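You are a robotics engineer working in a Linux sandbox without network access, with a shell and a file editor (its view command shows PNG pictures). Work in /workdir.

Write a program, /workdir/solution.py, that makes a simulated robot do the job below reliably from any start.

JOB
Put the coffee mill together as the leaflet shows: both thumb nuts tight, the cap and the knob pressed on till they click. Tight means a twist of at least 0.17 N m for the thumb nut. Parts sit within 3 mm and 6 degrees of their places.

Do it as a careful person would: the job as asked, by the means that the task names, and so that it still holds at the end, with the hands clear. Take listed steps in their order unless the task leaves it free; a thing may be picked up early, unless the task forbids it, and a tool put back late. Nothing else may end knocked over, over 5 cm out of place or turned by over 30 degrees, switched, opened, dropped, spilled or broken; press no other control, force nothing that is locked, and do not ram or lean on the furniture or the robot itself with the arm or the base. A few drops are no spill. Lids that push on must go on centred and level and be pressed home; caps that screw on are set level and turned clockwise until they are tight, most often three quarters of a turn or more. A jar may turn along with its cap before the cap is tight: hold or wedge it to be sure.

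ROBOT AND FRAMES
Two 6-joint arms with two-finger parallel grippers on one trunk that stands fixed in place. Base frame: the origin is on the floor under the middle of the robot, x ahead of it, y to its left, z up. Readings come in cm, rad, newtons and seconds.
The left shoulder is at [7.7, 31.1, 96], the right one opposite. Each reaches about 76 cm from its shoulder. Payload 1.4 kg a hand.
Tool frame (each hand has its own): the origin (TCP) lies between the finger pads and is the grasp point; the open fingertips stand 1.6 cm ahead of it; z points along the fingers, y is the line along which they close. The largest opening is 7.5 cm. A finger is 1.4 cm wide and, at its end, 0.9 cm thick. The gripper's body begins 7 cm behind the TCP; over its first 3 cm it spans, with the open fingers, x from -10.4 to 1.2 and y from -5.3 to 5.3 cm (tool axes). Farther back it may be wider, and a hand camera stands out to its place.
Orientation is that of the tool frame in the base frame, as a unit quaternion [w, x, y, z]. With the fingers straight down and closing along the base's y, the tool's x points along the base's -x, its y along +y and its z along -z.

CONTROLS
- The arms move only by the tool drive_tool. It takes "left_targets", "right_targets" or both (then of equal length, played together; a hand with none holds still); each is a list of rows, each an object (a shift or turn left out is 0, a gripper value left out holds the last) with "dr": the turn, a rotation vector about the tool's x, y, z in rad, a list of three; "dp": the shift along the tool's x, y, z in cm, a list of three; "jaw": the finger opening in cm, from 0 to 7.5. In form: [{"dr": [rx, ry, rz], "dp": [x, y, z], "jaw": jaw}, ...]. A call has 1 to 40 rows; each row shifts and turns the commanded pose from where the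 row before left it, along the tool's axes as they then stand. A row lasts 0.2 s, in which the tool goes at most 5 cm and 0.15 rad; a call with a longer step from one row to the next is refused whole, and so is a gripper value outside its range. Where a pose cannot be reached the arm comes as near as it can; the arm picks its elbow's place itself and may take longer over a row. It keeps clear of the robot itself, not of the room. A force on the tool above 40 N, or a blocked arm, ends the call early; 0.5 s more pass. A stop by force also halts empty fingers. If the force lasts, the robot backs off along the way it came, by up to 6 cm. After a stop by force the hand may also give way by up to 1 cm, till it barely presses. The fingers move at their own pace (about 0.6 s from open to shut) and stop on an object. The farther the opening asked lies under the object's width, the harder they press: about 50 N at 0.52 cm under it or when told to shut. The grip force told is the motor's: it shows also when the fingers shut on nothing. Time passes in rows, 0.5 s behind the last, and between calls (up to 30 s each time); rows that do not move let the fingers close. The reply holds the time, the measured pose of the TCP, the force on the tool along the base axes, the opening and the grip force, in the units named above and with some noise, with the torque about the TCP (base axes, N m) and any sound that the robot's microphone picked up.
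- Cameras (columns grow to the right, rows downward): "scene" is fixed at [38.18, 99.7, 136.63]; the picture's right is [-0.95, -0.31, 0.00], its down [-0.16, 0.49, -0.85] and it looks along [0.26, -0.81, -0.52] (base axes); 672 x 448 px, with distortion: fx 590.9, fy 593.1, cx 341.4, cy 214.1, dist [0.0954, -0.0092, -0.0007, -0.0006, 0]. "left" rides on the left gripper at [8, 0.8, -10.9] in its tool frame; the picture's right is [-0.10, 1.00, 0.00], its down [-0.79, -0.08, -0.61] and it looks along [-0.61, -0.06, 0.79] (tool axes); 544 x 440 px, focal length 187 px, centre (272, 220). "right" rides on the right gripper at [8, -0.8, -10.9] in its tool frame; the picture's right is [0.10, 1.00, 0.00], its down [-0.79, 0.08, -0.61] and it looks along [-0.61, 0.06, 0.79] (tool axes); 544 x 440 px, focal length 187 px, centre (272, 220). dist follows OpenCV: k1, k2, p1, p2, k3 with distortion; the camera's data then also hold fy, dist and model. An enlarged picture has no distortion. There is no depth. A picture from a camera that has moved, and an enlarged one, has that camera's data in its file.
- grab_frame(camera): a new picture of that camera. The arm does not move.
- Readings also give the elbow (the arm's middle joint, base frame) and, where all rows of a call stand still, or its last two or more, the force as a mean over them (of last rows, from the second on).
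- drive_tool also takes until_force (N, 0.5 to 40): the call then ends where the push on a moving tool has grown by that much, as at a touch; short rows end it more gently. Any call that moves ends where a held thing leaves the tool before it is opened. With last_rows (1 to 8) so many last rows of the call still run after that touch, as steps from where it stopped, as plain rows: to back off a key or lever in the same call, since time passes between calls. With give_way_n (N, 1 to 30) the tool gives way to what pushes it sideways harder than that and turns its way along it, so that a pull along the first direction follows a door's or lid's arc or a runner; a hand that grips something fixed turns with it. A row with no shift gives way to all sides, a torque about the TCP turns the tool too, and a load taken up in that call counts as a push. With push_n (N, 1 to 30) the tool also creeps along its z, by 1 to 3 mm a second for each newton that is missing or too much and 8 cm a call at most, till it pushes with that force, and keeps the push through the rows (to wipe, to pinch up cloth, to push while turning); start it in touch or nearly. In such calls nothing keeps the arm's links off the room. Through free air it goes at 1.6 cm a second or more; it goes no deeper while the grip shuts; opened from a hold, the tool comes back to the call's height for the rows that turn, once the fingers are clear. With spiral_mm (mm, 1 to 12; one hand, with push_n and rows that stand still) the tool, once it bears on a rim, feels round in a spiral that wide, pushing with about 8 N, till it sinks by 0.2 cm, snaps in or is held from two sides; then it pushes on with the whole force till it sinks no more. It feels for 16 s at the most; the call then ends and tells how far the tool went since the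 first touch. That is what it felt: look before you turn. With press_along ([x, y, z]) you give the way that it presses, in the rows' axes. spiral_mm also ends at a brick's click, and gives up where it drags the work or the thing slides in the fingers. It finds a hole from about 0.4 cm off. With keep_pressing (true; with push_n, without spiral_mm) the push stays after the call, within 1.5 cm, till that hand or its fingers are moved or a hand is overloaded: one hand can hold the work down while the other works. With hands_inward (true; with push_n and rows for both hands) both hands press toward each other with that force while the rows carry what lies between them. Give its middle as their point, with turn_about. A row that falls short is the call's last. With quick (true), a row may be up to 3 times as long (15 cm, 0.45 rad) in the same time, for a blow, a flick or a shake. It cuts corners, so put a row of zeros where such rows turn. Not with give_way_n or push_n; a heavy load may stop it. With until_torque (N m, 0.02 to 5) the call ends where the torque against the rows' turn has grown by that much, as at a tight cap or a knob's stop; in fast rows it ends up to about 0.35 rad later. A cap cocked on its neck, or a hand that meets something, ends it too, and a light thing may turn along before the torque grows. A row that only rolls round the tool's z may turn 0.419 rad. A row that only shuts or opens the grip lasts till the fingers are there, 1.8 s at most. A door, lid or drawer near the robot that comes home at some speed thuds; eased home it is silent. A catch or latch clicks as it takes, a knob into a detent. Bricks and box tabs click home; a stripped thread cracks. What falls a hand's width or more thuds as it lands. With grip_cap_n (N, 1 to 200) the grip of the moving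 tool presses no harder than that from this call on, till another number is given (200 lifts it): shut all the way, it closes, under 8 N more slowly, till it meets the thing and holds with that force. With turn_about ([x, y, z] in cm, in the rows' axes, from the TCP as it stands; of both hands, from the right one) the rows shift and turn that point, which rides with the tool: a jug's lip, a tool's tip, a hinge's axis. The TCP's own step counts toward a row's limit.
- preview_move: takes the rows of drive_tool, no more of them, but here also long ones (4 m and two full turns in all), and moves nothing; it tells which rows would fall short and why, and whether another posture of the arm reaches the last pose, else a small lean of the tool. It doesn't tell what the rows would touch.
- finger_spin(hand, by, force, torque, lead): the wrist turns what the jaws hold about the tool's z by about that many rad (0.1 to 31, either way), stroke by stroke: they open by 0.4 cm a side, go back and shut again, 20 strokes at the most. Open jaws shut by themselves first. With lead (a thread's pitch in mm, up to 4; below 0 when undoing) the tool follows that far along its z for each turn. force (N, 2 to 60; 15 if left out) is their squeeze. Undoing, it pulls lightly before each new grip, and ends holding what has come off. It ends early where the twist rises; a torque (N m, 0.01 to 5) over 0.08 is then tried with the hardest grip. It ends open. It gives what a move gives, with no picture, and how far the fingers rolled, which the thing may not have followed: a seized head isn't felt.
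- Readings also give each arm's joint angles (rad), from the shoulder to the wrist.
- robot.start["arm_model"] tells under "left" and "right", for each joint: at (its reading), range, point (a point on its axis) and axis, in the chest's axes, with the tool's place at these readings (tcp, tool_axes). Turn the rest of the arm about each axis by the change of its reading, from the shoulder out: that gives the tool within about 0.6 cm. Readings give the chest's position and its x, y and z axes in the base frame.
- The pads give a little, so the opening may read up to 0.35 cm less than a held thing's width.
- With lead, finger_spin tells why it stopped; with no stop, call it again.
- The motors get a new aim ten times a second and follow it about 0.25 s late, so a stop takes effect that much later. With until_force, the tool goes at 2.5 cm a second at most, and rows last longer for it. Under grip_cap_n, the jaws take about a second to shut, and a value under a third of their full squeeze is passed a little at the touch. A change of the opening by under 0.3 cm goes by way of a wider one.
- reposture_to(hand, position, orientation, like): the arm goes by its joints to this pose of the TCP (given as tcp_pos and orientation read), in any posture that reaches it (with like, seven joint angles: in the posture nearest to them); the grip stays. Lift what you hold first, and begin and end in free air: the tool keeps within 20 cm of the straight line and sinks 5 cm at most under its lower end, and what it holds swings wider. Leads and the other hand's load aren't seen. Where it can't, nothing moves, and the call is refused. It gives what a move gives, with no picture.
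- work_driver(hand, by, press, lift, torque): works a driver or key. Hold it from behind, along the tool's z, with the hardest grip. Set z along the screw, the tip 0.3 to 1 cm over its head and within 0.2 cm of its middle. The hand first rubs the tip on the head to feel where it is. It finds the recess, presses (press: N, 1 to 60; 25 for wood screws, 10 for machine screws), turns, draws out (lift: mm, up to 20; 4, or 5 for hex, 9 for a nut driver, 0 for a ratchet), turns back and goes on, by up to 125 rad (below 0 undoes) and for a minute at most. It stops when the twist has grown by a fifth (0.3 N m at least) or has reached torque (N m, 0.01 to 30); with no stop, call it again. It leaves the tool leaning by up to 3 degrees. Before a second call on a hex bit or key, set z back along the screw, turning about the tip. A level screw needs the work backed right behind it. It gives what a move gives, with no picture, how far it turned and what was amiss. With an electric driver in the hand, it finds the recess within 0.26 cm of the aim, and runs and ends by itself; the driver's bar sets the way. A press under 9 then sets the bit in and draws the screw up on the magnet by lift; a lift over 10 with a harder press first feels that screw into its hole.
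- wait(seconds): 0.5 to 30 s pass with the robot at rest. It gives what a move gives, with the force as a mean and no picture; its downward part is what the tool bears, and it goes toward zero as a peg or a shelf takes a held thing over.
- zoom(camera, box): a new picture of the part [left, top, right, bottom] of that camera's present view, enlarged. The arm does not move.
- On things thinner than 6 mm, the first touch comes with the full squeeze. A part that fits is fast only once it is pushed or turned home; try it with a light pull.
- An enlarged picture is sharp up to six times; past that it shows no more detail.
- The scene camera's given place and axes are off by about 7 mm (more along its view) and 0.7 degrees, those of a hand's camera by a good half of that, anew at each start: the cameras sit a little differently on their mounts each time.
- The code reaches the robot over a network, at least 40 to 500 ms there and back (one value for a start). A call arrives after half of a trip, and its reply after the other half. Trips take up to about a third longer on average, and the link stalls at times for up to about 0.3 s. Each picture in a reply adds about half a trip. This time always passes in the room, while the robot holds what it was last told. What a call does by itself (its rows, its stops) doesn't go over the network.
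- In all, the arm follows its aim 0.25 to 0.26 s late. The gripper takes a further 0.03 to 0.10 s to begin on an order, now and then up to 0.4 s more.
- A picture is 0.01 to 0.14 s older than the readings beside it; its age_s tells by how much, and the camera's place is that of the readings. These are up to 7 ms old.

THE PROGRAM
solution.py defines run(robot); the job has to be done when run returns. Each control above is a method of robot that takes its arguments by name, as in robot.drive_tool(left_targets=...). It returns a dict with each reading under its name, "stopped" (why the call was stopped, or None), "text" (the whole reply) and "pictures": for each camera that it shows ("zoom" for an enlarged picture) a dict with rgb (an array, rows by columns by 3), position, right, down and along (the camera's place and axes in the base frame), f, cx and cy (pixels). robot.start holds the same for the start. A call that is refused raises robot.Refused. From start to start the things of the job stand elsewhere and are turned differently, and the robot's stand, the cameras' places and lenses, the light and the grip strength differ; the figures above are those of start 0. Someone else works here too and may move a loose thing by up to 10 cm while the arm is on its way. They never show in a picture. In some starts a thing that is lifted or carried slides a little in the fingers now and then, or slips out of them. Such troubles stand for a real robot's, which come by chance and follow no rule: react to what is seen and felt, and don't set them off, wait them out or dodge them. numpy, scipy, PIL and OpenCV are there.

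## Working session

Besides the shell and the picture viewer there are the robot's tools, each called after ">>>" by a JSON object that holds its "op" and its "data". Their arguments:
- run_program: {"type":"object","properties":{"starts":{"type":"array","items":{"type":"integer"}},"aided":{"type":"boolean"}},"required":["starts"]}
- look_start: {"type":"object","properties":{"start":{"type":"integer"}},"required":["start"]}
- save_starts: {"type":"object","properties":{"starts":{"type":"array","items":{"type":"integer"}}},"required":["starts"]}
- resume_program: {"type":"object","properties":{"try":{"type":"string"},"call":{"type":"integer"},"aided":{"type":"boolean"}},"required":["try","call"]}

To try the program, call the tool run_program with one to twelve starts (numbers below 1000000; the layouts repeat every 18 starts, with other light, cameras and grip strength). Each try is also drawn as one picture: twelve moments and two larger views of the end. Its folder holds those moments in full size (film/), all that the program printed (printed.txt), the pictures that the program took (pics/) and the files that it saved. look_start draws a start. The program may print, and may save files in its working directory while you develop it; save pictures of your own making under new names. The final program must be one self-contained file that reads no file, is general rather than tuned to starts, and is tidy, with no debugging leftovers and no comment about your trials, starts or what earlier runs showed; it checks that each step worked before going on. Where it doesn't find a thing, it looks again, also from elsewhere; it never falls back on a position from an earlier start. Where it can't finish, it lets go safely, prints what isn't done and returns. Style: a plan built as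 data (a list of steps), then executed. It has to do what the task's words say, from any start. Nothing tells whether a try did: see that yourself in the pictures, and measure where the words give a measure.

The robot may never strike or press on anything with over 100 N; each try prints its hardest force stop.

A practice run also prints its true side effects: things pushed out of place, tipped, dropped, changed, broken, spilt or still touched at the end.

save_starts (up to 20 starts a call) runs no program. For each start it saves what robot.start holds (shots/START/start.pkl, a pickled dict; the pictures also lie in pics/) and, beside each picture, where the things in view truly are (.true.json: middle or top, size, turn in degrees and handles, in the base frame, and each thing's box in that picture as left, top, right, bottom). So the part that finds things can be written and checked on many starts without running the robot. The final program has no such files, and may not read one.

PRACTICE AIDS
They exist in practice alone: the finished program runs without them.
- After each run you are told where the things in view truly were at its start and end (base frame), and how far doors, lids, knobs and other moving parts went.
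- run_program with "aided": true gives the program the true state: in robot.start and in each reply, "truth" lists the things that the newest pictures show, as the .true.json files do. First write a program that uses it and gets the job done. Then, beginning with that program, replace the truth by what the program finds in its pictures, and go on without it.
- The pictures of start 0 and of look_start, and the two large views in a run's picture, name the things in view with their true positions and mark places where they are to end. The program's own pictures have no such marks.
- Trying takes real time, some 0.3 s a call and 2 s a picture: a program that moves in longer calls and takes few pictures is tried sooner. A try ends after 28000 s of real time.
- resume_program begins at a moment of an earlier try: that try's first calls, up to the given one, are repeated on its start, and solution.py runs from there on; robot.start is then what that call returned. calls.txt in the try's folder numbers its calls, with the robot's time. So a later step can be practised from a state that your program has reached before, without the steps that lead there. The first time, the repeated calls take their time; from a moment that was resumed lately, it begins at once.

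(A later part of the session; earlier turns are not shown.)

```bash
cd /workdir && cat src/i_hands.py src/j_fit.py
```

```text
# ---------------------------------------------------------------- handling parts

GRIP_FORCE = 40


def carrying(arm, T):
    """The tool pose that has the held part at T."""
    return T @ inv(arm.held.T)


class Handler(Scout):
    """Picks parts up, keeps track of them in the fingers and puts them down."""

    def reach_for(self, arm, part, hold, jaw):
        """Brings the open fingers round a part, looking at it once more on the way."""
        self.travel(arm, shifted(backed(part.T @ hold, 4.5), 1.5 * UP), OPEN if not part.seat else jaw)
        self.orient(arm)
        first, ray = part.T, unit(part.place - part.seen_from)
        for depth in (0, 0.9, -0.9, 1.8, -1.8):
            part.T = shifted(first, depth * ray)
            if self.examine(arm, part, 0.6) > (GOOD_MATCH - 0.05 if depth else 0.5):
                break
        else:
            self.parts.remove(part)
            raise Trouble(f"the {part.name} is not where it was")
        target = part.T @ hold
        arm.move(shifted(backed(target, 1.5), 0.5 * UP), jaw=jaw, step=2)
        arm.move(shifted(target, 0.1 * UP), step=0.7)
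        arm.settle(target, 0.2, 0.13, 1.5, apply(arm.T, FINGER_CORNER))

    def grip(self, part, grasp):
        arm, kind = grasp.arm, part.kind
        part.T = grasp.source
        jaw = kind.opening(bool(part.seat))
        self.reach_for(arm, part, grasp.hold, jaw)
        if not -0.6 < arm.shut(GRIP_FORCE) - kind.width < 0.35:
            arm.open(jaw)
            self.withdraw(arm)
            raise Trouble(f"the fingers did not get hold of the {kind.name}")
        part.attach(arm.tool)
        arm.held = part
        part.T = shifted(part.T, (0, -apply(part.T, kind.grip)[1], 0))

    def pick(self, part, grasp, lift):
        self.grip(part, grasp)
        grasp.arm.move(shifted(grasp.arm.T, lift), step=1.2)
        self.inspect(grasp.arm)

    @staticmethod
    def in_hand(part, slide):
        """What is known of a held part: the pads centre it and keep it parallel, but it may slide and swing between them."""
        about = part.T @ pose(part.kind.grip)
        to_tool = np.kron(np.eye(2), part.T[:3, :3])
        to_tool[:3, 3:] = np.cross(np.eye(3), about[:3, 3] - part.T[:3, 3]).T @ part.T[:3, :3]
        return part.T, to_tool.T @ spread([slide, 0.06, slide], [2, 10 * slide, 2]) @ to_tool

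    def inspect(self, arm):
        """Finds from an enlarged picture how the part sits in the fingers."""
        part, first = arm.held, arm.held.T
        picture = arm.picture(apply(part.world, part.shape.middle), part.shape.reach + 0.8)
        down = unit(-arm.T[2, :3] * (1, 0, 1))
        ahead, grip = np.cross((0, 1, 0), down), apply(first, part.kind.grip)

        def attempt():
            moved = part.T is not first
            fit = Fit([(picture, part)], {part: self.in_hand(part, 0.25)}, self.screens, 0.35)
            return fit.match(part) - 0.03 * moved, fit

        slides = [0 * down, 0.45 * down, 0.9 * down, -0.5 * down, 0.6 * ahead, -0.6 * ahead]
        starts = [shifted(turned(first, (0, swing * DEG, 0), grip), slide) for slide in slides for swing in (0, 12, -12)]
        starts += [T for swing in (0, 6, -6) for T in part.kind.swung(turned(first, (0, swing * DEG, 0), grip))[1:]]
        return best_of(part, [first] + starts[1:], attempt)[0]

    def release(self, arm):
        part, arm.held = arm.held, None
        arm.relax()
        part.attach(None)
        arm.follow([arm.T], part.kind.opening(True), free=False)
        self.withdraw(arm)

    @staticmethod
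    def withdraw(arm):
        """Draws the open fingers back, or out by another way if they are caught."""
        for way in (-arm.T[:3, 2], UP, arm.T[:3, 1], -arm.T[:3, 1], -arm.T[:3, 2]):
            first = arm.T
            arm.move(shifted(first, 1.5 * way), step=0.8, free=False)
            if gap_between(first, arm.T)[:3] @ way > 0.5 or not arm.strained:
                break
            arm.relax()
        else:
            raise Caught(f"the {arm.side} hand is caught")
        arm.move(shifted(backed(arm.T, 2.5), UP))
        arm.open()

    def put_down(self, arm, T):
        self.travel(arm, carrying(arm, shifted(T, 2.5 * UP)))
        self.orient(arm)
        self.inspect(arm)
        arm.move(carrying(arm, shifted(T, 0.4 * UP)), step=1)
        arm.settle(carrying(arm, shifted(T, 0.4 * UP)), 0.5, 0.3, 1.5, arm.held.place)
        arm.follow([carrying(arm, shifted(T, 0.15 * UP)), carrying(arm, T)], free=False, push=-(1.5 + arm.held.kind.weight) * UP)
        part = arm.held
        self.release(arm)
        part.T = pose(self.on_floor(part.place)[0], yaw_of(part.T))
        self.orient(arm)
        self.examine(arm, part, 0.5)

    def set_aside(self, arm):
        """Puts the held part down wherever there is room for it and for the hand."""
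        part, obstacles = arm.held, self.obstacles(arm.held)
        for spot in self.free_spots(part):
            poses = [pose(spot, turn * DEG) for turn in range(0, 360, 15)]
            options = [(self.comfort(arm, [carrying(arm, shifted(T, 0.3 * UP))], part.kind.opening(True), obstacles), T) for T in poses
                       if self.room(part.kind.skin, [shifted(T, 0.2 * UP)], obstacles).min() > 0.15]
            comfort, T = max(options, key=lambda option: option[0], default=(-math.inf, None))
            if comfort > -1:
                return self.put_down(arm, T)
        raise Trouble(f"there is no room to put the {part.name} down")

    def fetch(self, kind, goal, way_out):
        """Gets a part into a hand that can also take it to a goal, by way of a nearer spot if need be."""
        part = self.find(kind)
        lift = UP * (3.0 if kind.name == "spindle" else 2.0)
        sources = self.ways_to_hold(part, part.T, lift)
        for bend in (ELBOW_STEADY - 0.1, 0.0):
            goals = self.ways_to_hold(part, goal, way_out, True, bend)
            if not self.best_grasp(kind, sources, goals) and (grasp := self.relay(part, sources, goals, lift)):
                self.pick(part, grasp, lift)
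                self.put_down(grasp.arm, grasp.goal)
                sources = self.ways_to_hold(part, part.T, lift)
            if grasp := self.best_grasp(kind, sources, goals):
                self.pick(part, grasp, lift)
                return grasp.arm
        self.parts.remove(part)
        raise Trouble(f"no hand can take the {kind.name} to its place")

    def relay(self, part, sources, goals, lift):
        """A grasp that moves the part to a spot from which a hand can take it on to its goal, or None."""
        kind, obstacles = part.kind, self.obstacles(part)
        spots = self.free_spots(part)[:12] if sources and goals and kind.name != "spindle" else []
        for spot, turn in itertools.product(spots, (0, 35, -35, 70, -70) if kind.period > 90 else (0,)):
            T = pose(spot, yaw_of(part.T) + turn * DEG)
            if self.room(kind.skin, [shifted(T, 0.2 * UP)], obstacles).min() > 0.15:
                ways = self.ways_to_hold(part, T, lift)
                if self.best_grasp(kind, ways, goals) and (grasp := self.best_grasp(kind, sources, ways)):
                    return grasp
        return None


# ---------------------------------------------------------------- putting the mill together

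@dataclass(frozen=True)
class Seat:
    """Where a part belongs. Distances are in cm along the way in, counted back from the seat."""

    part: str
    guide: str          # the thing in whose frame the position is given
    position: tuple
    clear: float        # from here on the part touches nothing
    mouth: float        # here the close fit begins
    loose: float = 0.0  # it slides as far as here, and has to be pushed, pressed or screwed on the rest of the way
    rock: float = 0.0   # degrees, by which it is turned to and fro where it catches
    way: tuple = (0, 0, -1)
    nose: tuple = (0, 0, 0)     # the point of the part that goes in first


class Fitter(Handler):
    """Takes parts to their seats."""

    def mounted(self, name):
        return next(body for body in self.solids if body.name == name)

    def guide(self, seat):
        return self.mounted(seat.guide)

    def part_in(self, seat):
        return next((part for part in self.parts if part.seat is seat), None)

    def way(self, seat):
        return self.guide(seat).world[:3, :3] @ seat.way

    def at(self, seat, distance, like=None):
        """The part's pose at a distance from its seat; of those that look the same, the one turned most like a pose."""
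        T = self.guide(seat).world @ pose(np.subtract(seat.position, np.multiply(distance, seat.way)))
        if like is None:
            return T
        turn, period = yaw_of(inv(T) @ like), KINDS[seat.part].period * DEG
        return T @ pose(turn=turn - wrap(turn, period) if period else turn)

    def distance(self, part, seat):
        return float((self.at(seat, 0)[:3, 3] - part.place) @ self.way(seat))

    def measure(self, part, seat, pictures, starts, prior, width):
        """Fits a part, the thing that it goes on and both hands to pictures, from the best of several first poses."""
        guide = self.guide(seat)
        marks = [part, self.mill] + [body for body in self.parts
                                     if body is not part and guide is not self.mill and guide in (body, body.parent)]
        priors = {hand.tool: hand.prior() for hand in self.arms}
        if guide is not self.mill:
            priors[guide] = guide.T, spread(0.05, [1, 1, 3])

        def attempt():
            fit = Fit(list(itertools.product(pictures, marks)), {**priors, part: prior()}, self.screens, width)
            return fit.match(part), fit

        match, fit = best_of(part, starts, attempt, list(priors))
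        for hand in self.arms:
            hand.learn(fit)
        return match

    def sight(self, arm, seat):
        """Measures with both cameras where the held part is, and the thing that it goes on."""
        part = arm.held
        point = apply(part.world, seat.nose) + self.way(seat) * np.clip(self.distance(part, seat) - seat.mouth - 1, -1, 1)
        radius = max(3.2, 1.1 * part.shape.reach * (part.name != "spindle"))
        if part.name == "crank":
            point = apply(part.world, part.shape.middle)
        pictures = [arm.picture()] + [hand.picture(point, radius + 1.5 * (hand is not arm)) for hand in self.arms]
        if seat.guide == "crank":
            self.find_crank(pictures + [arm.other.picture(self.guide(seat).place, 10)])
        if self.measure(part, seat, pictures, part.kind.swung(part.T), lambda: self.in_hand(part, 0.15), 0.45) < 0.3:
            raise Trouble(f"the {part.name} is not to be made out in the fingers")

    def find_crank(self, pictures):
        """Finds where the mounted crank points, since it turns at a light touch."""
        spindle, crank = self.mounted("spindle"), self.mounted("crank")

        def attempt():
            fit = Fit([(picture, crank) for picture in pictures], {spindle: (spindle.T, spread(0.05, [1, 1, 4]))}, self.screens, 0.5)
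            return fit.match(crank), fit

        first, match = spindle.T, attempt()[0]
        turns = [first @ pose(turn=angle * DEG) for angle in range(0, 360, 6)]
        if match > 0.45 or best_of(spindle, turns, attempt)[0] < max(0.5, match + 0.15):
            spindle.T = first

    def straighten(self):
        """Takes the spindle to stand upright in its bearing, as it does when a hand leads it there."""
        spindle = self.mounted("spindle")
        spindle.T = pose(spindle.T[:3, 3] * UP, yaw_of(spindle.T))

    def present(self, arm, seat):
        """Carries the held part to just before the mouth of its seat."""
        part, obstacles = arm.held, self.obstacles(arm.held)
        like = max(part.kind.twins(self.at(seat, 0)), key=lambda T: self.comfort(
            arm, [carrying(arm, self.at(seat, d, T)) for d in (seat.loose, seat.clear + 2)], part.kind.opening(True), obstacles))

        def tool(distance):
            return carrying(arm, self.at(seat, distance, like))

        def nose():
            return apply(part.world, seat.nose)

        self.make_way(arm, [tool(seat.loose)])
        self.travel(arm, tool(seat.clear + 2))
        self.watch(arm.other, part, [tool(seat.loose), tool(seat.mouth + 0.5)])
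        self.orient(arm)
        self.inspect(arm)
        self.sight(arm, seat)
        if size_of(gap_between(arm.T, tool(seat.clear + 2))) > 1.5:
            self.travel(arm, tool(seat.clear + 2))
        arm.settle(tool(seat.clear + 1.6), 0.2, 0.5, 1.5, nose(), self.way(seat))
        if seat.clear > seat.mouth:
            arm.move(tool(seat.mouth + 3), step=1.5)
            arm.settle(tool(seat.mouth + 2.5), 0.15, 0.5, 1.0, nose(), self.way(seat))
        arm.move(tool(seat.mouth + 0.75), step=0.6)

    def insert(self, arm, seat):
        """Lines the held part up and slides it in. Where it catches, it draws back a little and lines it up anew."""
        part, like = arm.held, arm.held.world
        for attempt in range(7):
            self.sight(arm, seat)
            if part.seat and seat.guide == "spindle":
                self.straighten()
            way = self.way(seat)
            aside = 0.08 * (attempt > 1) * rot(way * 2.5 * attempt) @ self.mill.T[:3, 0]

            def tool(distance):
                return shifted(carrying(arm, self.at(seat, distance, like)), aside)

            if not part.seat and abs(way[2]) < 0.5:
                arm.settle(tool(seat.mouth + 0.4), 0.07, 0.25, 1.0, apply(part.world, seat.nose), way)
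            elif not part.seat and not arm.dip(tool(seat.mouth), apply(part.world, seat.nose), way):
                arm.move(tool(seat.mouth + 1.5), tool(seat.mouth + 0.75), step=0.6)
                continue
            force, sweep = part.kind.weight * abs(way[2]) + 2.5, min(0.25 + 0.06 * attempt, 0.35 if seat.guide == "spindle" else 0.5)
            left = seat.loose + self.feed(arm, tool(seat.loose), way, force, sweep, seat.rock * DEG)
            if left < seat.loose + 0.3 and not self.on_course(arm, seat):
                left = seat.mouth
            part.seat = seat if left < max(seat.mouth - 0.9, seat.loose + 0.3) else None
            if left < seat.loose + 0.3 or (attempt > 1 and left < seat.mouth - 1.5 and seat.guide == "spindle"):
                return
            arm.move(tool(left + 0.5 if part.seat else seat.mouth + 0.7), step=0.5, free=False)
        raise Trouble(f"the {part.name} does not go in")

    def on_course(self, arm, seat):
        """Whether the held part has gone in with the hand, and has neither slid up in the fingers nor passed beside its seat."""
        part, way = arm.held, self.way(seat)
        if seat.mouth - seat.loose < 1:
            self.inspect(arm)
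        gap = gap_between(self.at(seat, seat.loose, part.world), part.world)
        return -0.55 < gap[:3] @ way < 0.7 and norm(np.cross(gap[3:], way)) < 12 * DEG

    @staticmethod
    def feed(arm, home, way, force, sweep=0.15, rock=0.0):
        """Moves the tool leg by leg to a pose and tells what is left of the way.

        Where it is held up, it pushes lightly and feels round in a spiral as wide as the sweep, turning to and fro.
        """
        def left():
            return float((home[:3, 3] - arm.T[:3, 3]) @ way)

        arm.brace(shifted(arm.T, way))
        leg = 0.8
        while left() > 0.35:
            before = left()
            goal, leg = max(0.15, before - leg), 1.2
            arm.move(shifted(home, -goal * way), step=0.45, free=False)
            if left() > goal + 0.45 or left() > before - 0.1:
                before, across = left(), unit(np.cross(way, (1, 0.3, 0.2)))
                here, pivot = shifted(home, -before * way), (arm.held or arm.tool).place
                arm.follow([shifted(turned(here, rock * math.sin(4 * a) * way, pivot), sweep * math.sin(a) * rot(7 * a * way) @ across)
                            for a in np.linspace(0, math.pi, 30)], free=False, push=force * way)
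                if left() > before - 0.25:
                    return left()
        arm.follow([shifted(home, -0.5 * left() * way)] * 2, free=False, push=force * way)
        return left()

    def locate(self, arm, part, seat, far):
        """Looks along the way into a seat, out to a distance, for a part that no hand holds; tells if it is there."""
        way, shape, like = self.way(seat), part.shape, part.world
        middle = apply(self.at(seat, far / 2, like), shape.middle)
        self.orient(arm)
        pictures = [hand.picture(middle, shape.reach + far / 2 + 0.5) for hand in self.arms]
        distances = np.arange(0, far, 0.08)
        part.T = self.at(seat, far / 2, like)
        outlines = [outline for picture in pictures if len(outline := Outline(picture, part, self.screens)) > 10]
        scores = sum(len(outline) * outline.scores(np.outer(far / 2 - distances, way), 0.1) for outline in outlines)
        starts = [T for distance in {0.0, seat.loose, distances[np.argmax(scores)]} for T in part.kind.swung(self.at(seat, distance, like))]
        return self.measure(part, seat, [arm.picture()] + pictures, starts, lambda: (part.T, spread(0.15, 3)), 0.35) > 0.45

    def take_hold(self, part, seat):
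        """Grips a part that is already on its way into its seat."""
        ways = self.ways_to_hold(part, part.T, self.way(seat) * (self.distance(part, seat) - seat.loose), True)
        grasp = self.best_grasp(part.kind, ways, ways)
        if grasp is None:
            raise Trouble(f"no hand can get at the {part.name}")
        self.grip(part, grasp)
        return grasp.arm

    def bring(self, seat):
        """Slides a part into a seat, from wherever it is, and tells the arm that holds it."""
        arm = next((arm for arm in self.arms if arm.held), None)
        if arm is None and self.part_in(seat):
            arm = self.take_hold(self.part_in(seat), seat)
        elif arm is None:
            arm = self.fetch(KINDS[seat.part], self.at(seat, seat.loose), -self.way(seat) * (seat.clear - seat.loose + 2))
        if not arm.held.seat:
            self.present(arm, seat)
        self.insert(arm, seat)
        return arm

    def within(self, part, seat, distance):
        return self.distance(part, seat) < 1.2 * distance + 0.33

    def confirm(self, arm, part, seat, distance):
        """Checks that a part which has been let go is within a distance of its seat, from elsewhere if need be."""
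        first = part.world
        far = float(np.clip(self.distance(part, seat), seat.loose, seat.clear)) + 0.6
        for again, hand in enumerate((arm, arm, arm.other)):
            part.T = first
            if again:
                self.watch(hand, part)
            if self.locate(hand, part, seat, seat.clear if again == 2 else far):
                break
        else:
            self.parts.remove(part)
            raise Trouble(f"the {part.name} is not to be seen in its place")
        part.seat = seat
        if not self.within(part, seat, distance):
            raise Trouble(f"the {part.name} is {self.distance(part, seat) - distance:.1f} cm short of its place")
```

```bash
cd /workdir && cat src/k_steps.py src/z_run.py src/e_search.py
```

```text
# ---------------------------------------------------------------- the kinds of step

PITCH = 0.08            # of the studs' thread
TURNING_JAW = 3.15      # the opening with which the fingers swing back round a nut
TIGHT = 0.17            # N m
TWIST_OF_JOINTS = 0.07  # what the joints' friction adds to the twist that is read
NUT_HOLD = finger_pose(FINGER_CORNER, np.array([0.2, 0, 0.75]), 0, 60 * DEG)


class NutTurner:
    """The hand that has most room to swing round a thumb nut on its stud, between a high and a low heading."""

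    def __init__(self, bench, seat):
        self.bench, self.seat, self.nut = bench, seat, bench.part_in(seat)
        place, obstacles = bench.at(seat, 0)[:3, 3], bench.obstacles(self.nut)
        strokes = [(arm, *bench.stroke(arm, place, NUT_HOLD, TURNING_JAW, obstacles)) for arm in bench.arms]
        self.arm, high, low = max(strokes, key=lambda stroke: stroke[1] - stroke[2])
        if high - low < 20 * DEG:
            raise Trouble("no hand has room to turn the thumb nut")
        spare = max(0.0, high - low - 84 * DEG) / 2
        self.high, self.low, self.middle = high - spare, low + spare, (high + low) / 2
        self.advance = PITCH * (self.high - self.low) / (2 * math.pi)

    @property
    def left(self):
        return self.bench.distance(self.nut, self.seat)

    def tool(self, heading):
        return pose(self.bench.at(self.seat, max(self.left, 0))[:3, 3], heading) @ NUT_HOLD

    def miss(self, heading):
        return norm(gap_between(self.arm.T, self.tool(heading), self.nut.place + UP)[:3])

    def swing(self, end, rate=0.14, **options):
        start = heading_of(self.arm.T)
        headings = start + (end - start) * eased(int(abs(end - start) / rate) + 1)
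        self.arm.follow([self.tool(heading) for heading in headings], free=False, **options)
        if self.arm.jaw < self.nut.kind.width - 0.6 or self.miss(end) > 1.2:
            raise Trouble("the fingers came off the thumb nut")

    def swing_back(self, look=False):
        self.swing(self.high, jaw=TURNING_JAW, jaw_first=True)
        self.arm.resync()
        if look:
            self.gauge()
        if self.miss(self.high) > 0.33:
            self.arm.settle(self.tool(self.high), 0.25, 0.2, 3, self.nut.place + UP, tries=3)

    def gauge(self):
        """Measures how high the nut between the fingers is, and where the hand is."""
        bench, arm, nut = self.bench, self.arm, self.nut
        pictures = arm.picture(), arm.picture(nut.place + UP, 3.2)
        nut.T = bench.at(self.seat, self.left)
        priors = {arm.tool: arm.prior(), nut: (nut.T, spread([0.02, 0.02, 0.1], 0.5))}
        arm.learn(Fit(list(itertools.product(pictures, (bench.mill, nut))), priors, bench.screens, 0.45))

    def approach(self):
        self.bench.make_way(self.arm, [self.tool(heading) for heading in (self.high, self.middle, self.low)])
        self.nut.T = pose(self.nut.place, self.middle)
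        self.bench.reach_for(self.arm, self.nut, NUT_HOLD, TURNING_JAW)

    def run_down(self):
        """Some strokes with a light grip, bearing down till the thread has caught; tells whether the nut got stiff."""
        for count in range(int(np.clip((self.left - 0.05) / self.advance, 2, 8))):
            self.swing_back(look=not count)
            try:
                self.swing(self.low, jaw=0, jaw_first=True, grip_cap_n=12, push=-1.5 * UP * (self.left > 0.47))
            except Slipped:
                return True
            self.nut.T = shifted(self.nut.T, -self.advance * UP)
            if self.arm.twist(self.nut.place) > 0.15:
                return True
        return False

    def pull_tight(self):
        """One slow stroke with a firm grip; tells whether the twist stayed above what is asked."""
        self.swing_back()
        with contextlib.suppress(Slipped):
            self.arm.shut(36)
        twists = []
        for heading in np.arange(self.high - 6 * DEG, self.low, -6 * DEG):
            with contextlib.suppress(Slipped):
                self.swing(heading, 0.04)
            twists.append(self.arm.twist(self.nut.place) - TWIST_OF_JOINTS)
            if sum(twist > TIGHT for twist in twists) > 4 or twists[-1] > 0.5:
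                break
        self.twists = twists
        return sum(twist > TIGHT for twist in twists) > 1

    def leave(self):
        self.arm.relax()
        self.swing(self.middle, jaw=TURNING_JAW, jaw_first=True)
        self.bench.withdraw(self.arm)


class Assembler(Fitter):
    """Each public method is a kind of step. It checks its work, and may be called again after trouble."""

    def fit(self, seat):
        """Puts a part on as far as it slides."""
        part = self.part_in(seat)
        if not part or any(arm.held for arm in self.arms) or not self.within(part, seat, seat.loose):
            arm = self.bring(seat)
            part = arm.held
            if part.kind.period and seat.guide == "spindle":
                self.square_up(arm, seat)
            self.release(arm)
            self.confirm(arm, part, seat, seat.loose)
        if part.name == "spindle":
            part.T = self.at(seat, 0) @ pose(turn=wrap(yaw_of(inv(self.at(seat, 0)) @ part.T), math.pi / 2))
        if not seat.loose:
            part.attach(self.guide(seat))

    def push_home(self, seat):
        """Pushes the grounds cup in by its knob, with shut fingers."""
        self.fit(seat)
        part, way = self.part_in(seat), self.way(seat)
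        home = finger_pose(FINGER_NOSE, apply(self.at(seat, 0), (0, -2.67, 1.6)), yaw_of(self.at(seat, 0)) + math.pi / 2, 44 * DEG)
        out = self.distance(part, seat)
        arm = max(self.arms, key=lambda hand: self.comfort(hand, [home, shifted(home, -way * (out + 2))], 0.4, []))
        self.travel(arm, shifted(home, -way * (out + 2)), 0.4)
        self.orient(arm)
        arm.settle(shifted(home, -way * (out + 1)), 0.2, 0.4, 2, arm.T[:3, 3], way)
        part.T = self.at(seat, self.feed(arm, home, way, 5))
        arm.move(shifted(arm.T, -3 * way + 3 * UP), jaw=OPEN)
        self.confirm(arm, part, seat, 0)
        part.attach(self.mill)

    def press_on(self, seat):
        """Puts a part on its pin and presses harder and harder till it clicks."""
        part = self.part_in(seat)
        if not (part and part.clicked):
            arm = self.bring(seat)
            part, start = arm.held, arm.T
            for force in range(6, 25, 3):
                arm.follow([start] * 2, free=False, push=-force * UP)
                if part.clicked or self.distance(part, seat) < -1.2:
                    break
            arm.relax()
            if not part.clicked:
                raise Trouble(f"the {part.name} did not click")
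        for arm in self.arms:
            if arm.held:
                self.square_up(arm, seat)
                self.release(arm)
        self.confirm(self.nearest_arm(part), part, seat, 0)
        part.attach(self.guide(seat))

    def nearest_arm(self, part):
        return min(self.arms, key=lambda arm: norm(arm.T[:3, 3] - part.place))

    def square_up(self, arm, seat):
        """Leads the spindle, by the part in hand, till it stands upright and square to the mill, the crank along it."""
        spindle = self.mounted("spindle")
        pointer = spindle if seat.part == "cone burr" else self.mounted("crank")
        for _ in range(3 + 5 * (seat.guide == "crank")):
            self.sight(arm, seat)
            error = np.clip(wrap(yaw_of(self.mill.T) - yaw_of(pointer.world)), -0.35, 0.35) * (seat.part != "spindle cap")
            middle = apply(spindle.world, UP * (arm.held.place - spindle.place))
            aside = (self.mill.place - middle) * (1, 1, 0)
            if abs(error) < (4 if pointer is spindle else 1.5) * DEG and norm(aside) < 0.16:
                return
            arm.move(shifted(turned(arm.T, error * UP, middle), aside), step=0.4, free=False)
            self.straighten()
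            spindle.T = spindle.T @ pose(turn=error)

    def tighten(self, seat):
        """Runs a nut down with a light grip, stroke by stroke, then turns it with a firm one till it is tight."""
        self.fit(seat)
        turner = NutTurner(self, seat)
        turner.approach()
        for _ in range(20):
            stiff = turner.run_down()
            turner.gauge()
            if (stiff or turner.left < 0.06) and turner.pull_tight() and turner.left < 0.16 and turner.pull_tight():
                break
        else:
            raise Trouble("the thumb nut does not get tight")
        turner.leave()
        self.confirm(turner.arm, turner.nut, seat, 0)
        turner.nut.attach(self.mill)

    def recover(self, seat, trouble):
        """After trouble, gets the hands into a state from which the step can be tried again."""
        if "other arm" in str(trouble):
            self.berth += 2
        for arm in self.arms:
            part = arm.held
            if part and (isinstance(trouble, Slipped) or arm.jaw < part.kind.width - 0.6):
                self.release(arm)
                if norm((part.place - self.at(seat, 0)[:3, 3])[:2]) < 2 or part.seat:
                    self.confirm(arm, part, seat, seat.clear)
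                else:
                    self.parts.remove(part)
            elif not part and arm.jaw < OPEN - 0.3:
                arm.open(max(arm.jaw, KINDS[seat.part].opening(True)))
                self.withdraw(arm)

    def stand_down(self):
        """Lets go of anything that is still held, where it is safe, and takes the hands clear."""
        for arm in self.arms:
            with contextlib.suppress(*FAULTS):
                if arm.held and arm.held.seat:
                    self.release(arm)
                elif arm.held:
                    self.set_aside(arm)
            with contextlib.suppress(*FAULTS):
                self.rest(arm)


# ---------------------------------------------------------------- the plan

ATTEMPTS = 6


def build_plan():
    """The leaflet's pictures in their order, as (kind of step, seat)."""
    cup = Seat("grounds cup", "mill", (0, -5.5, 1.46), clear=8.6, mouth=8.6, loose=4.6, way=(0, 1, 0), nose=(0, 8.6, 1.8))
    nuts = [Seat("thumb nut", "mill", (x, 0, 9.85), clear=1.37, mouth=1.37, loose=0.62) for x in (-STUD_X, STUD_X)]
    return [
        ("fit", cup),
        ("push_home", cup),
        ("fit", Seat("spindle", "mill", (0, 0, 6.1), clear=3.4, mouth=1.8)),
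        ("fit", Seat("cone burr", "spindle", (0, 0, 2.12), clear=11.7, mouth=11.7, rock=6)),
        ("fit", Seat("ring burr", "mill", (0, 0, POCKET_FLOOR), clear=12.1, mouth=1.55, rock=3)),
        ("fit", Seat("coil spring", "spindle", (0, 0, 5.7), clear=8.1, mouth=8.1)),
        ("fit", Seat("hopper", "mill", (0, 0, MILL_TOP), clear=10.6, mouth=1.8, rock=1.5)),
        *[(action, nut) for nut in nuts for action in ("fit", "tighten")],
        ("fit", Seat("hopper cover", "spindle", (0, 0, 8.25), clear=5.55, mouth=5.55)),
        ("fit", Seat("setting ring", "spindle", (0, 0, 10.35), clear=3.45, mouth=3.45)),
        ("fit", Seat("crank", "spindle", (0, 0, 11.55), clear=2.25, mouth=2.25, rock=6)),
        ("press_on", Seat("spindle cap", "spindle", (0, 0, 12.85), clear=0.95, mouth=0.95, loose=0.25)),
        ("press_on", Seat("crank knob", "crank", (CRANK_PIN_X, 0, CRANK_BAR), clear=1.8, mouth=1.8, loose=0.25)),
    ]


def execute(bench, plan):
    """Does the steps in their order, each in a few attempts at most, and strikes those that are done from the plan."""
    failures = 0
    while plan and failures < ATTEMPTS:
        action, seat = plan[0]
        try:
            getattr(bench, action)(seat)
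            del plan[0]
            failures = 0
        except FAULTS as trouble:
            print(f"{action} {seat.part}: {trouble}")
            failures += 1
            with contextlib.suppress(*FAULTS):
                bench.recover(seat, trouble)


def run(robot):
    bench, plan = Assembler(robot), build_plan()
    try:
        bench.get_bearings()
        execute(bench, plan)
        bench.stand_down()
    except (Caught, *FAULTS) as trouble:
        print(trouble)
    print("Not done: " + ", ".join(f"{action} {seat.part}" for action, seat in plan) if plan else "The mill is put together.")


# ---------------------------------------------------------------- finding things in a picture

def level_grid(middle, radius, step):
    a = np.arange(-radius, radius + 1e-6, step)
    return np.stack(np.meshgrid(a, a, [0.0]), -1).reshape(-1, 3) + middle


def hues(colours):
    return np.log((colours[..., [0, 2]] + 4) / (colours[..., 1:2] + 4))


def search(picture, shape, spots, turns, slack, others=(), keep=6):
    """The poses, among all spots and turns, at which the shape's edges find most support; the best first."""
    probe, found = Body("probe", shape), []
    cells = np.unique(np.floor((spots - spots.min(0)) / 14), axis=0, return_inverse=True)[1].ravel() if len(spots) else []
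    for cell in set(cells):
        group = spots[cells == cell]
        middle = group[np.argmin(np.linalg.norm(group - group.mean(0), axis=1))]
        for turn in turns:
            probe.T = pose(middle - turn @ shape.middle * [1, 1, 0], turn)
            outline = Outline(picture, probe, others, 70)
            if len(outline) > 12:
                scores = outline.scores(group - middle, slack)
                for _ in range(3):
                    best = np.argmax(scores)
                    found.append((scores[best], shifted(probe.T, group[best] - middle)))
                    scores[np.linalg.norm(group - group[best], axis=1) < 3 * slack] = 0
    chosen = []
    for _, T in sorted(found, key=lambda entry: -entry[0]):
        if len(chosen) < keep and all(size_of(gap_between(T, other), shape.reach) > 4 * slack for other in chosen):
            chosen.append(T)
    return chosen


def yaws(middle, span, step):
    """Turns about the vertical, in degrees."""
    return [rot(UP * angle * DEG) for angle in np.arange(middle - span / 2, middle + span / 2, step)]


def in_sight(eye, points, screens):
    """Those of the points that none of the screens hides from the eye."""
    for screen in screens:
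        back = inv(screen.world)
        points = points[~screen.shape.hides(apply(back, eye), apply(back, points))]
    return points


def share_in_sight(eye, part, screens):
    """How much of that side of a part which faces the eye is not hidden by other things."""
    facing = in_sight(eye, apply(part.world, part.kind.skin), [part])
    return len(in_sight(eye, facing, screens)) / max(len(facing), 1)


def colour_gap(picture, part, others):
    """How far the colour seen on a part is from that of its kind."""
    uv = picture.project(in_sight(picture.camera.place, apply(part.world, part.kind.skin), {part, *others}))
    uv = uv[picture.inside(uv)]
    if len(uv) < 5:
        return math.inf
    return part.kind.colour_gap(np.median(hues(picture.read(picture.smooth, uv[None])[0]), axis=0))
```

```bash
cd /workdir && export OMP_NUM_THREADS=1 && python st.py 027 | cut -c1-260; cat lg.sh; cat st.py | head -40
```

```text
72 | f:cup@51 -0.1 c4.72/.62 | p:cup@96 0.2 c0.05/.7 | f:spind@114 -0.0 c0.01/.75 | f:burr@154 -0.1 c0.04/.77 | f:burr@203 -0.0 c0.04/.69 | f:sprin@248 0.0 c0.05/.66 | f:hoppe@293 -0.1 c0.06/.69 | f:nut@341 -0.0 c0.67/.65 | t:nut@389 c0.07/.62 | f:nut@636 -0.0
73 | f:cup@59 -0.0 c4.73/.66 | p:cup@101 0.1 c0.05/.72 | f:spind@117 -0.1 c0.01/.77 | f:burr@163 -0.1 c0.06/.74 | f:burr@211 -0.0 c0.03/.7 | f:sprin@250 0.0 c0.09/.66 | f:hoppe@300 -0.0 c0.09/.73 | f:nut@344 -0.0 c0.64/.68 | t:nut@381 c0.07/.68 | f:nut@536 -0.
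74 | f:cup@43 -0.1 c4.74/.64 | p:cup@86 0.1 c0.08/.71 | f:spind@103 -0.1 c0.04/.75 | f:burr@145 -0.0 c0.05/.78 | f:burr@192 !!the part slipped out of the  | f:burr@209 -0.1 c0.04/.72 | f:sprin@256 0.0 c0.06/.66 | f:hoppe@302 -0.1 c0.07/.71 | f:nut@343 -0.1 c0.
76 | f:cup@31 -0.1 c4.67/.66 | p:cup@70 -0.1 c0.07/.73 | f:spind@89 -0.0 c0.03/.78 | f:burr@131 -0.1 c0.03/.77 | f:burr@178 -0.0 c0.05/.71 | f:sprin@223 !!the part slipped out of the  | f:sprin@241 0.1 c-0.03/.67 | f:hoppe@289 !!the part slipped out of the  | 
78 | f:cup@43 -0.2 c4.73/.64 | p:cup@83 0.0 c0.08/.7 | f:spind@100 -0.0 c0.03/.71 | f:burr@149 11.6 -0.0 c0.03/.78 | f:burr@216 !!the part slipped out of the  | f:burr@231 -0.1 c0.02/.71 | f:sprin@271 -0.0 c-0.02/.57 | f:hoppe@320 -0.0 c0.06/.64 | f:nut@370 0.
79 | f:cup@44 -0.1 c4.74/.63 | p:cup@84 0.1 c0.08/.7 | f:spind@100 2.6 2.2 -0.0 c0.02/.73 | f:burr@175 0.0 c0.04/.75 | f:burr@228 -0.1 c0.02/.69 | f:sprin@268 !!the left hand finds no free  | f:sprin@277 !!the left hand finds no free  | f:sprin@277 !!the left 
81 | f:cup@31 -0.2 c4.71/.67 | p:cup@74 0.0 c0.1/.72 | f:spind@93 -0.1 c0.02/.78 | f:burr@136 -0.1 c0.07/.78 | f:burr@182 1.5 -0.1 c0.04/.71 | f:sprin@235 0.1 c0.09/.68 | f:hoppe@278 -0.2 c0.06/.67 | f:nut@323 -0.0 c0.64/.64 | t:nut@365 c0.06/.67 | f:nut@522 0
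82 | f:cup@31 !!the grounds cup is not where | f:cup@38 -0.3 c4.33/.67 | p:cup@86 0.1 c0.06/.71 | f:spind@102 -0.1 c0.03/.75 | f:burr@144 -0.0 c0.05/.79 | f:burr@195 -0.1 c0.06/.73 | f:sprin@235 0.1 c-0.01/.62 | f:hoppe@281 0.2 c0.05/.7 | f:nut@329 -0.0 c0.63/
84 | f:cup@31 !!the grounds cup is not where | f:cup@38 -0.2 c4.55/.64 | p:cup@91 -0.1 c0.14/.7 | f:spind@109 -0.1 c0.05/.7 | f:burr@156 -0.0 c-0.0/.71 | f:burr@212 -0.1 c0.05/.67 | f:sprin@254 0.1 c0.08/.68 | f:hoppe@298 -0.3 c0.04/.7 | f:nut@345 0.0 c0.64/.5
85 | f:cup@43 -0.2 c4.55/.64 | p:cup@86 0.1 c0.02/.73 | f:spind@103 -0.1 c0.03/.72 | f:burr@146 -0.1 c0.05/.77 | f:burr@198 -0.0 c0.02/.73 | f:sprin@235 0.1 c0.07/.66 | f:hoppe@279 -0.1 c0.05/.7 | f:nut@325 -0.1 c0.65/.66 | t:nut@364 c0.06/.64 | f:nut@531 0.1 
86 | f:cup@38 -0.3 c4.55/.64 | p:cup@82 0.1 c0.07/.69 | f:spind@98 -0.1 c0.03/.77 | f:burr@139 -0.0 c0.03/.78 | f:burr@197 -0.1 c0.03/.71 | f:sprin@243 0.1 c0.09/.63 | f:hoppe@292 -0.1 c0.09/.68 | f:nut@334 !!the part slipped out of the  | f:nut@353 -0.1 c0.65
88 | f:cup@32 -0.2 c4.55/.68 | p:cup@74 0.1 c0.06/.72 | f:spind@91 -0.1 c0.03/.75 | f:burr@135 0.0 c0.03/.77 | f:burr@191 !!the ring burr is not where i | f:burr@199 -0.1 c0.06/.74 | f:sprin@248 8.3 8.4 8.4 6.4 c-0.05/.69 | f:hoppe@333 -0.1 c0.1/.7 | f:nut@380
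#!/bin/bash
# lg.sh run from to
awk -v a=$2 -v b=$3 '{n=substr($1,2)+0; if($1~/^\[/) c=n; if(c>=a&&c<=b) print}' /workdir/runs/$1/log.txt | grep -v -E "${4:-zzzz}" | sed -E 's/ +/ /g; s/\[ /[/g; s/ \]/]/g' | cut -c1-${W:-210}
# per run: attempts (feed results) per step, troubles.  python st.py 022
import glob,re,sys
for d in sorted(glob.glob('/workdir/runs/%s_start*'%sys.argv[1]),key=lambda d:int(d.split('start')[1])):
    out=[]
    for l in open(d+'/log.txt'):
        if '=== STEP' in l: w=l.split(); out.append('| '+w[4][0]+':'+w[-1][:5]+'@'+w[0][1:])
        elif ' feed ' in l: out.append('%.1f'%float(l.split(' feed ')[1].split()[0]))
        elif 'CHECK' in l: m=re.search(r'(True|False) (\S+) (\S+)',l); out.append('c%s/%s'%(m[2],m[3][1:]) if m[1]=='True' else 'UNSEEN')
        elif 'PRINT' in l: out.append('!!'+l.split(': ')[-1].strip()[:28])
        elif 'settle False 8' in l: out.append('s8')
    print(d.split('start')[1],' '.join(out))
```

View /workdir/runs/027_start79/film.png

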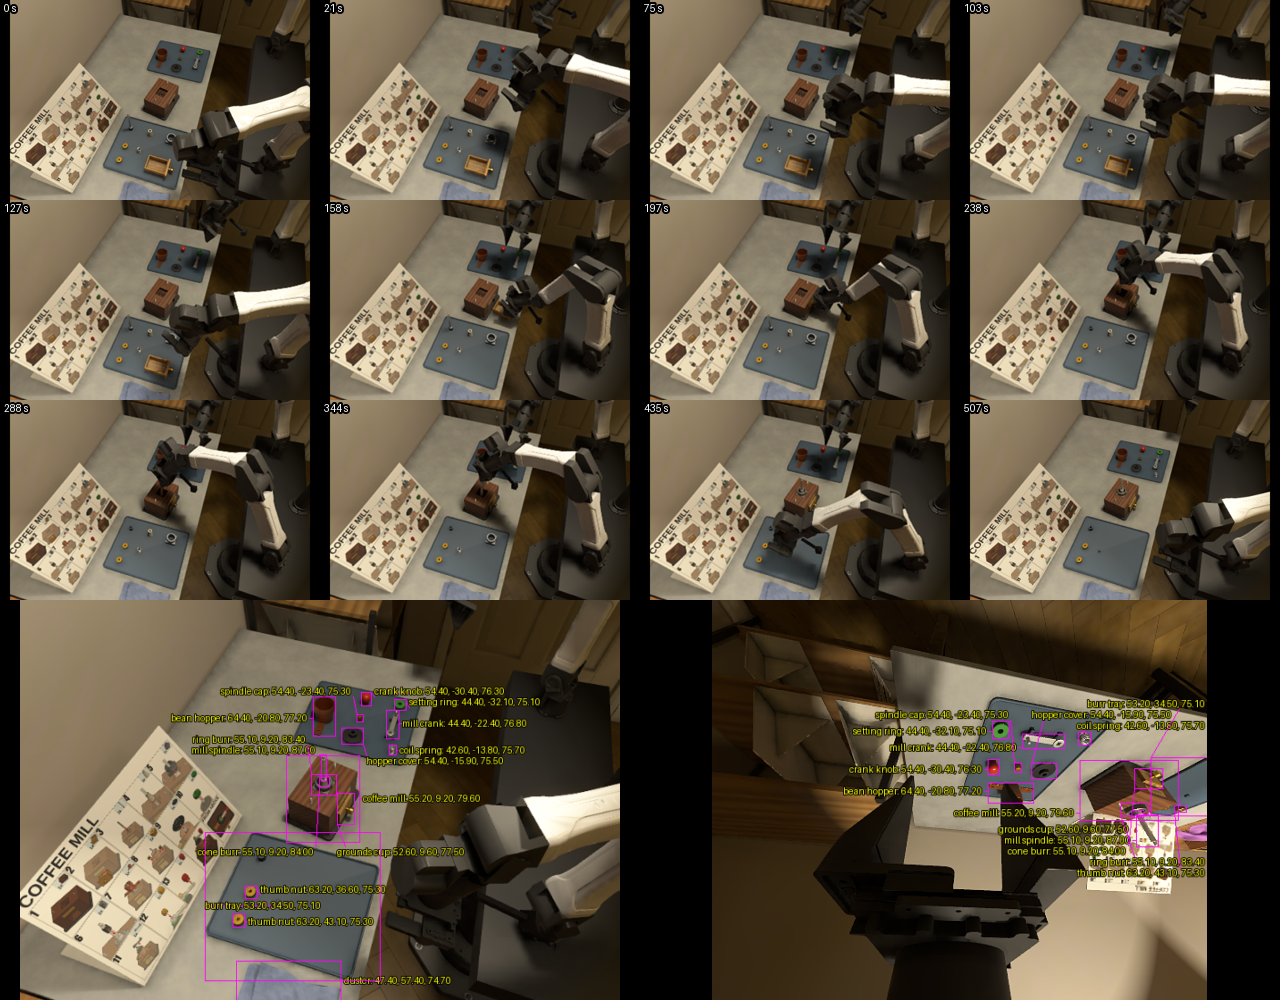

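```bash
cd /workdir && W=200 ./lg.sh 027_start79 262 293 "learn" | head -70; ls runs/027_start79/st | tr '\n' ' '; cat devhook.py | head -120
```

```text
[262 419s] play left 3 at [53.48 8.51 86.55] lag [0.29 -0.96 0.4 0.83 0.43 0.21] sag [-0.01 -0.08 0.06 -0.06 -0.02 -0.01] F [2.3 -0.7 -0.3] jaw 5.52
[263 420s] play left 2 at [52.03 9.03 89.34] lag [0.29 -0.85 0.27 1.16 0.45 0.39] sag [-0.01 -0.08 0.06 -0.06 -0.02 -0.01] F [1.7 -0.5 0.2] jaw 5.52
[264 421s] play left 0 at [51.77 9.17 89.15] lag [0.29 -0.9 0.36 0.25 0.44 0.27] sag [-0.01 -0.08 0.04 -0.03 -0.01 -0.] F [0.7 0.5 0.7] jaw 7.5
[268 421s] CHECK ring burr True 0.02 0.69 [-0.04 -0.01 7.92 0. -0.38 90.63]
[268 421s] STATE coil spring 268
[268 421s] === STEP fit coil spring
[268 421s] pick coil spring left score 1.29 tilt 35 heads [-0. -16.03]
[268 421s] route left [[49.0, 10.0, 93.0], [56.0, 35.0, 82.0]] cpu 1.2
[269 435s] play left 16 at [55.64 35.18 81.82] lag [-0.11 0.74 -0.55 -0.44 -0.18 -0.14] sag [-0.01 -0.08 0.04 -0.03 -0.01 -0.] F [-1.4 -0.1 0.3] jaw 7.5
[271 435s] examine coil spring 0.7 [58.73 35.11 74.57] 0.0 hue [0.1 -0.14]
[272 437s] resync left moved [0.05 -0.05 0.03 -0.01 0.1 0.]
[273 438s] play left 3 at [57.06 35.23 78.53] lag [0.24 1.09 -1.01 -0.31 -0.15 -0.06] sag [-0. -0.08 0.04 -0.02 0. 0.01] F [-0.4 -0.3 1.2] jaw 3.97
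[274 440s] play left 4 at [57.97 35.19 76.82] lag [0.18 0.83 -0.64 -0.6 0.23 0.28] sag [0. -0.06 0.01 0.01 0. 0.01] F [-2. -0.2 1.2] jaw 3.97
[274 440s] settle 0.8 0 [0.01 -0.08 -0.11 -0.04 0.01 -0.13]
[275 442s] play left 0 at [58.11 35.11 76.81] lag [0.16 0.71 -0.6 -0.21 0.34 0.05] sag [-0. -0.06 0. 0.01 -0. 0.01] F [-1.1 1.3 0.5] jaw 1.56
[276 443s] play left 3 at [58.1 35.2 78.64] lag [-0.08 -0.97 -0.7 0.98 0.27 0.06] sag [-0. -0.06 0. 0.01 -0. 0.01] F [-0.1 0.1 -0.8] jaw 1.56
[277 443s] inspect 0.6349790387480421 inhand [0.04 0.03 0.41 14.42 -1.72 -0.48]
[277 443s] PRINT fit coil spring: the left hand finds no free way
[277 443s] STATE coil spring 277
[277 443s] === STEP fit coil spring
[277 443s] PRINT fit coil spring: the left hand finds no free way
[277 443s] STATE coil spring 277
[277 443s] === STEP fit coil spring
[277 443s] PRINT fit coil spring: the left hand finds no free way
[277 443s] STATE coil spring 277
[277 443s] === STEP fit coil spring
[277 443s] PRINT fit coil spring: the left hand finds no free way
[277 443s] STATE coil spring 277
[277 443s] === STEP fit coil spring
[277 443s] PRINT fit coil spring: the left hand finds no free way
[277 443s] STATE coil spring 277
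[277 443s] === STEP fit coil spring
[277 443s] PRINT fit coil spring: the left hand finds no free way
[277 443s] route right [[30.0, -42.0, 100.0]] cpu 0.6
[278 474s] resync right moved [0. -0.01 0.01 0.01 -0. 0.]
[279 478s] play right 15 at [29.83 -41.81 100.02] lag [-0.35 0.82 -0.86 0.41 0.42 0.3] sag [0. -0.07 -0.07 0.02 -0. -0.] F [-0.8 0.2 0.] jaw 7.48
[279 478s] route left [[51.0, 35.0, 83.0], [37.0, -11.0, 82.0], [40.0, -14.0, 79.0]] cpu 3.1
[280 488s] play left 28 at [39.72 -13.83 78.51] lag [-0.35 0.86 -0.57 0.23 -0.41 -0.45] sag [0.01 -0.07 -0.01 0.04 -0. 0.01] F [-1.2 1.4 0.6] jaw 1.56
[282 488s] inspect 0.6980565936913172 inhand [0.75 -0.04 0.06 2.08 2.48 0.06]
[283 492s] play left 3 at [39.35 -13.07 76.68] lag [0.21 0.9 0.4 -0.79 0.45 -0.53] sag [-0. -0.07 -0.01 0.01 -0.01 -0.] F [0.4 0.2 0.8] jaw 1.56
[283 492s] settle 0.3 0 [0.02 -0.13 0.05 0.01 -0.32 -0.12]
[284 493s] play left 2 at [39.39 -13.23 76.64] lag [0.11 1.82 -0.27 0.61 0.06 -0.19] sag [-0. -0.07 -0.02 -0. -0. -0.02] F [-2.1 2.5 5.] jaw 1.56
[285 494s] play left 1 at [39.45 -13.21 76.72] lag [0.1 0.11 -0. -0. 0.12 -0.] sag [-0. -0.07 -0.02 -0. -0. -0.02] F [-0.3 0.4 0.4] jaw 1.56
[286 495s] play left 1 at [39.51 -13.17 76.69] lag [-0.09 0.07 -0.04 0.11 0.1 0.06] sag [-0. -0.07 -0.02 -0. -0. -0.02] F [-0.1 -0.5 0.3] jaw 2.86
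[287 496s] play left 3 at [38.79 -12.26 77.43] lag [0.28 -1.09 0.56 -0.34 0.44 0.44] sag [-0. -0.07 -0.02 -0. -0. -0.02] F [1.9 -1.3 -0.4] jaw 2.86
[288 497s] resync left moved [-0.03 0.08 0.01 -0.11 0.01 -0.06]
[289 498s] play left 2 at [37.38 -10.8 79.93] lag [0.13 -0.78 0.54 0.44 0.15 0.25] sag [-0. -0.07 -0.02 -0. -0. -0.02] F [0.3 -1.4 -0.9] jaw 2.86
[290 500s] play left 0 at [37.31 -10.67 79.86] lag [0.12 -0.69 0.31 0.34 0.11 0.31] sag [-0.01 -0.06 -0.02 -0.02 -0.02 -0.02] F [1.6 -0.2 0.6] jaw 7.5
[292 500s] examine coil spring 0.58 [40.58 -14.05 74.54] -45.0 hue [0.06 -0.12]
[292 500s] route left [[30.0, 42.0, 100.0]] cpu 0.7
[293 507s] play left 25 at [29.87 41.89 99.85] lag [-0.12 0.54 -0.65 0.24 -0.22 -0.18] sag [-0.01 -0.06 -0.02 -0.02 -0.02 -0.02] F [0. -1.7 -0.5] jaw 7.5
[293 507s] PRINT Not done: fit coil spring, fit hopper, fit thumb nut, tighten thumb nut, fit thumb nut, tighten thumb nut, fit hopper cover, fit setting ring, fit crank, press_on spindle cap, press_o
[293 507s] cpu 216.05093631100002
100.pkl 175.pkl 228.pkl 268.pkl 277.pkl 44.pkl 84.pkl # ======== dev hooks
import pickle, time, sys, os, traceback, builtins
np.set_printoptions(precision=2,suppress=True,linewidth=200)
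_log=open('log.txt','w'); _calls=[0]; _clock=[0.]
def LOG(*a): builtins.print(f'[{_calls[0]} {_clock[0]:.0f}s]',*a,file=_log,flush=True)
def print(*a): LOG('PRINT',*a); builtins.print(*a) if not str(a[0]).startswith(' ') and os.environ.get('REPLAY') is None and _say else None
_say=True
class Proxy:
    def __init__(s,robot):
        s._r=robot; s.start=robot.start; s.Refused=robot.Refused; s._f=open('replies.pkl','wb') if 'keep' in DEV_ARGS and not isinstance(robot,Replay) else None
        s._keep('start',{},robot.start)
    def _keep(s,name,kw,r):
        if not s._f: return
        r=dict(r); r['pictures']={k:{**v,'rgb':cv2.imencode('.png',v['rgb'],[cv2.IMWRITE_PNG_COMPRESSION,1])[1]} for k,v in r.get('pictures',{}).items()}
        pickle.dump((name,kw,r),s._f); s._f.flush()
    def __getattr__(s,name):
        def call(**kw):
            try: r=getattr(s._r,name)(**kw)
            except s.Refused as e: LOG('   TEXT refused',name,e); raise
            _calls[0]+=1; _clock[0]=r.get('clock',_clock[0]); s._keep(name,kw,r)
            extra=[l for l in r.get('text','').split('\n') if not l.startswith(('left_','right_','clock','chest','left joints','right joints')) and l.strip()]
            if name in('drive_tool','reposture_to') and (extra or r.get('stopped')): LOG('   TEXT',extra,r.get('stopped'))
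            return r
        return call
class Replay:
    class Refused(Exception): pass
        s.f=open(path,'rb'); s.start=s.next()[2]
    def next(s):
        name,kw,r=pickle.load(s.f)
        for v in r['pictures'].values(): v['rgb']=cv2.imdecode(v['rgb'],1)
        return name,kw,r
    def __getattr__(s,name):
        def call(**kw):
            n,_,r=s.next()
            if n!=name: raise SystemExit(f'replay diverged at {_calls[0]}: wanted {name}, had {n}')
            return r
        return call
def overlay(outlines,name,flip=True):
    pics=[]
    for o in outlines:
        if o.picture not in pics: pics.append(o.picture)
    ims=[]
    for p in pics:
        im=(255*np.clip(p.rgb[:,:,::-1]/max(60,np.quantile(p.rgb[::4,::4],.995)),0,1)**.65).astype(np.uint8).copy()
        for o in outlines:
            if o.picture is p:
                t=o.misfit(Fit.noise(o)+.3)[1]
                for (u,v),tt in zip(o.project()[1],t): cv2.circle(im,(int(u*16),int(v*16)),13,(0,255,0) if tt>.5 else (255,0,255),-1,cv2.LINE_AA,4)
        ims.append(im[::-1,::-1])
    if ims:
        os.makedirs('ov',exist_ok=True); cv2.imwrite(f'ov/{_calls[0]:04d}_{name.replace(" ","_")}.jpg',np.hstack(ims),[cv2.IMWRITE_JPEG_QUALITY,88])
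_last={}
_fit_init=Fit.__init__
def _fi(s,*a,**k): _fit_init(s,*a,**k); _last['fit']=s
Fit.__init__=_fi
def hook(cls,name,after):
    if not hasattr(cls,name): return
    f=getattr(cls,name)
    def g(s,*a,**k):
        t=time.process_time(); r=f(s,*a,**k); _last['cpu']=time.process_time()-t; after(s,r,*a,**k); return r
    setattr(cls,name,g)
_learn=Arm.learn
def _l(s,fit):
    before=s.prior()[0]; seen=s.T; _learn(s,fit); g=gap_between(before,seen)
    LOG('  learn',s.side,'surprise',g[:3],g[3:]/DEG,'rest',norm(gap_between(seen,s.T)[:3]).__round__(3),{b.name:round(fit.match(b),2) for b in fit.support})
    overlay(fit.outlines,'learn_'+s.side) if 'ovl' in DEV_ARGS else None
Arm.learn=_l
hook(Arm,'play',lambda s,r,aims,*a,**k:LOG('   play',s.side,len(aims),'at',s.T[:3,3],'lag',s.lag/DEG,'sag',s.sag/DEG,'F',s.force,'jaw',s.jaw))
_settle=Arm.settle
def _s(s,target,side,ahead,turn,point,*a,**k):
    ride=apply(inv(s.T),point); n=_calls[0]; r=_settle(s,target,side,ahead,turn,point,*a,**k)
    LOG('  settle %.1f'%r,_calls[0]-n,gap_between(s.T,target,apply(s.T,ride))*[1,1,1,57.3,57.3,57.3]); return r
Arm.settle=_s
hook(Bench,'place_camera',lambda s,r,arm:LOG('camera',arm.side,arm.camera.T[:3,3],round(_last['fit'].match(arm.fingers),2)))
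hook(Bench,'find_part',lambda s,r,arm,kind,*a,**k:LOG('find',kind.name,None if r is None else r.place,'cpu %.1f'%_last['cpu']))
def _ex(s,r,arm,part,*a,**k):
    f=_last['fit']; 
    if not f.outlines: return
    p=f.outlines[-1].picture; pts=apply(part.world,part.kind.skin); pts=pts[~part.shape.hides(apply(inv(part.world),p.camera.place),part.kind.skin)]
    LOG('  examine',part.name,round(r,2),part.place,round(yaw_of(part.world)/DEG,1),'hue',np.median(hues(p.read(p.smooth,p.project(pts)[None])[0]),axis=0)); overlay(f.outlines,'examine_'+part.name)
hook(Bench,'examine',_ex)
exec(open('/workdir/devmore.py').read())
_run=run
def run(robot):
    t=time.process_time()
    try: _run(Proxy(robot))
    except Exception: LOG(traceback.format_exc()); builtins.print(traceback.format_exc()[-130:])
    LOG('cpu',time.process_time()-t)
if __name__=='__main__' and os.environ.get('REPLAY'): run(Replay(os.environ['REPLAY']))
```

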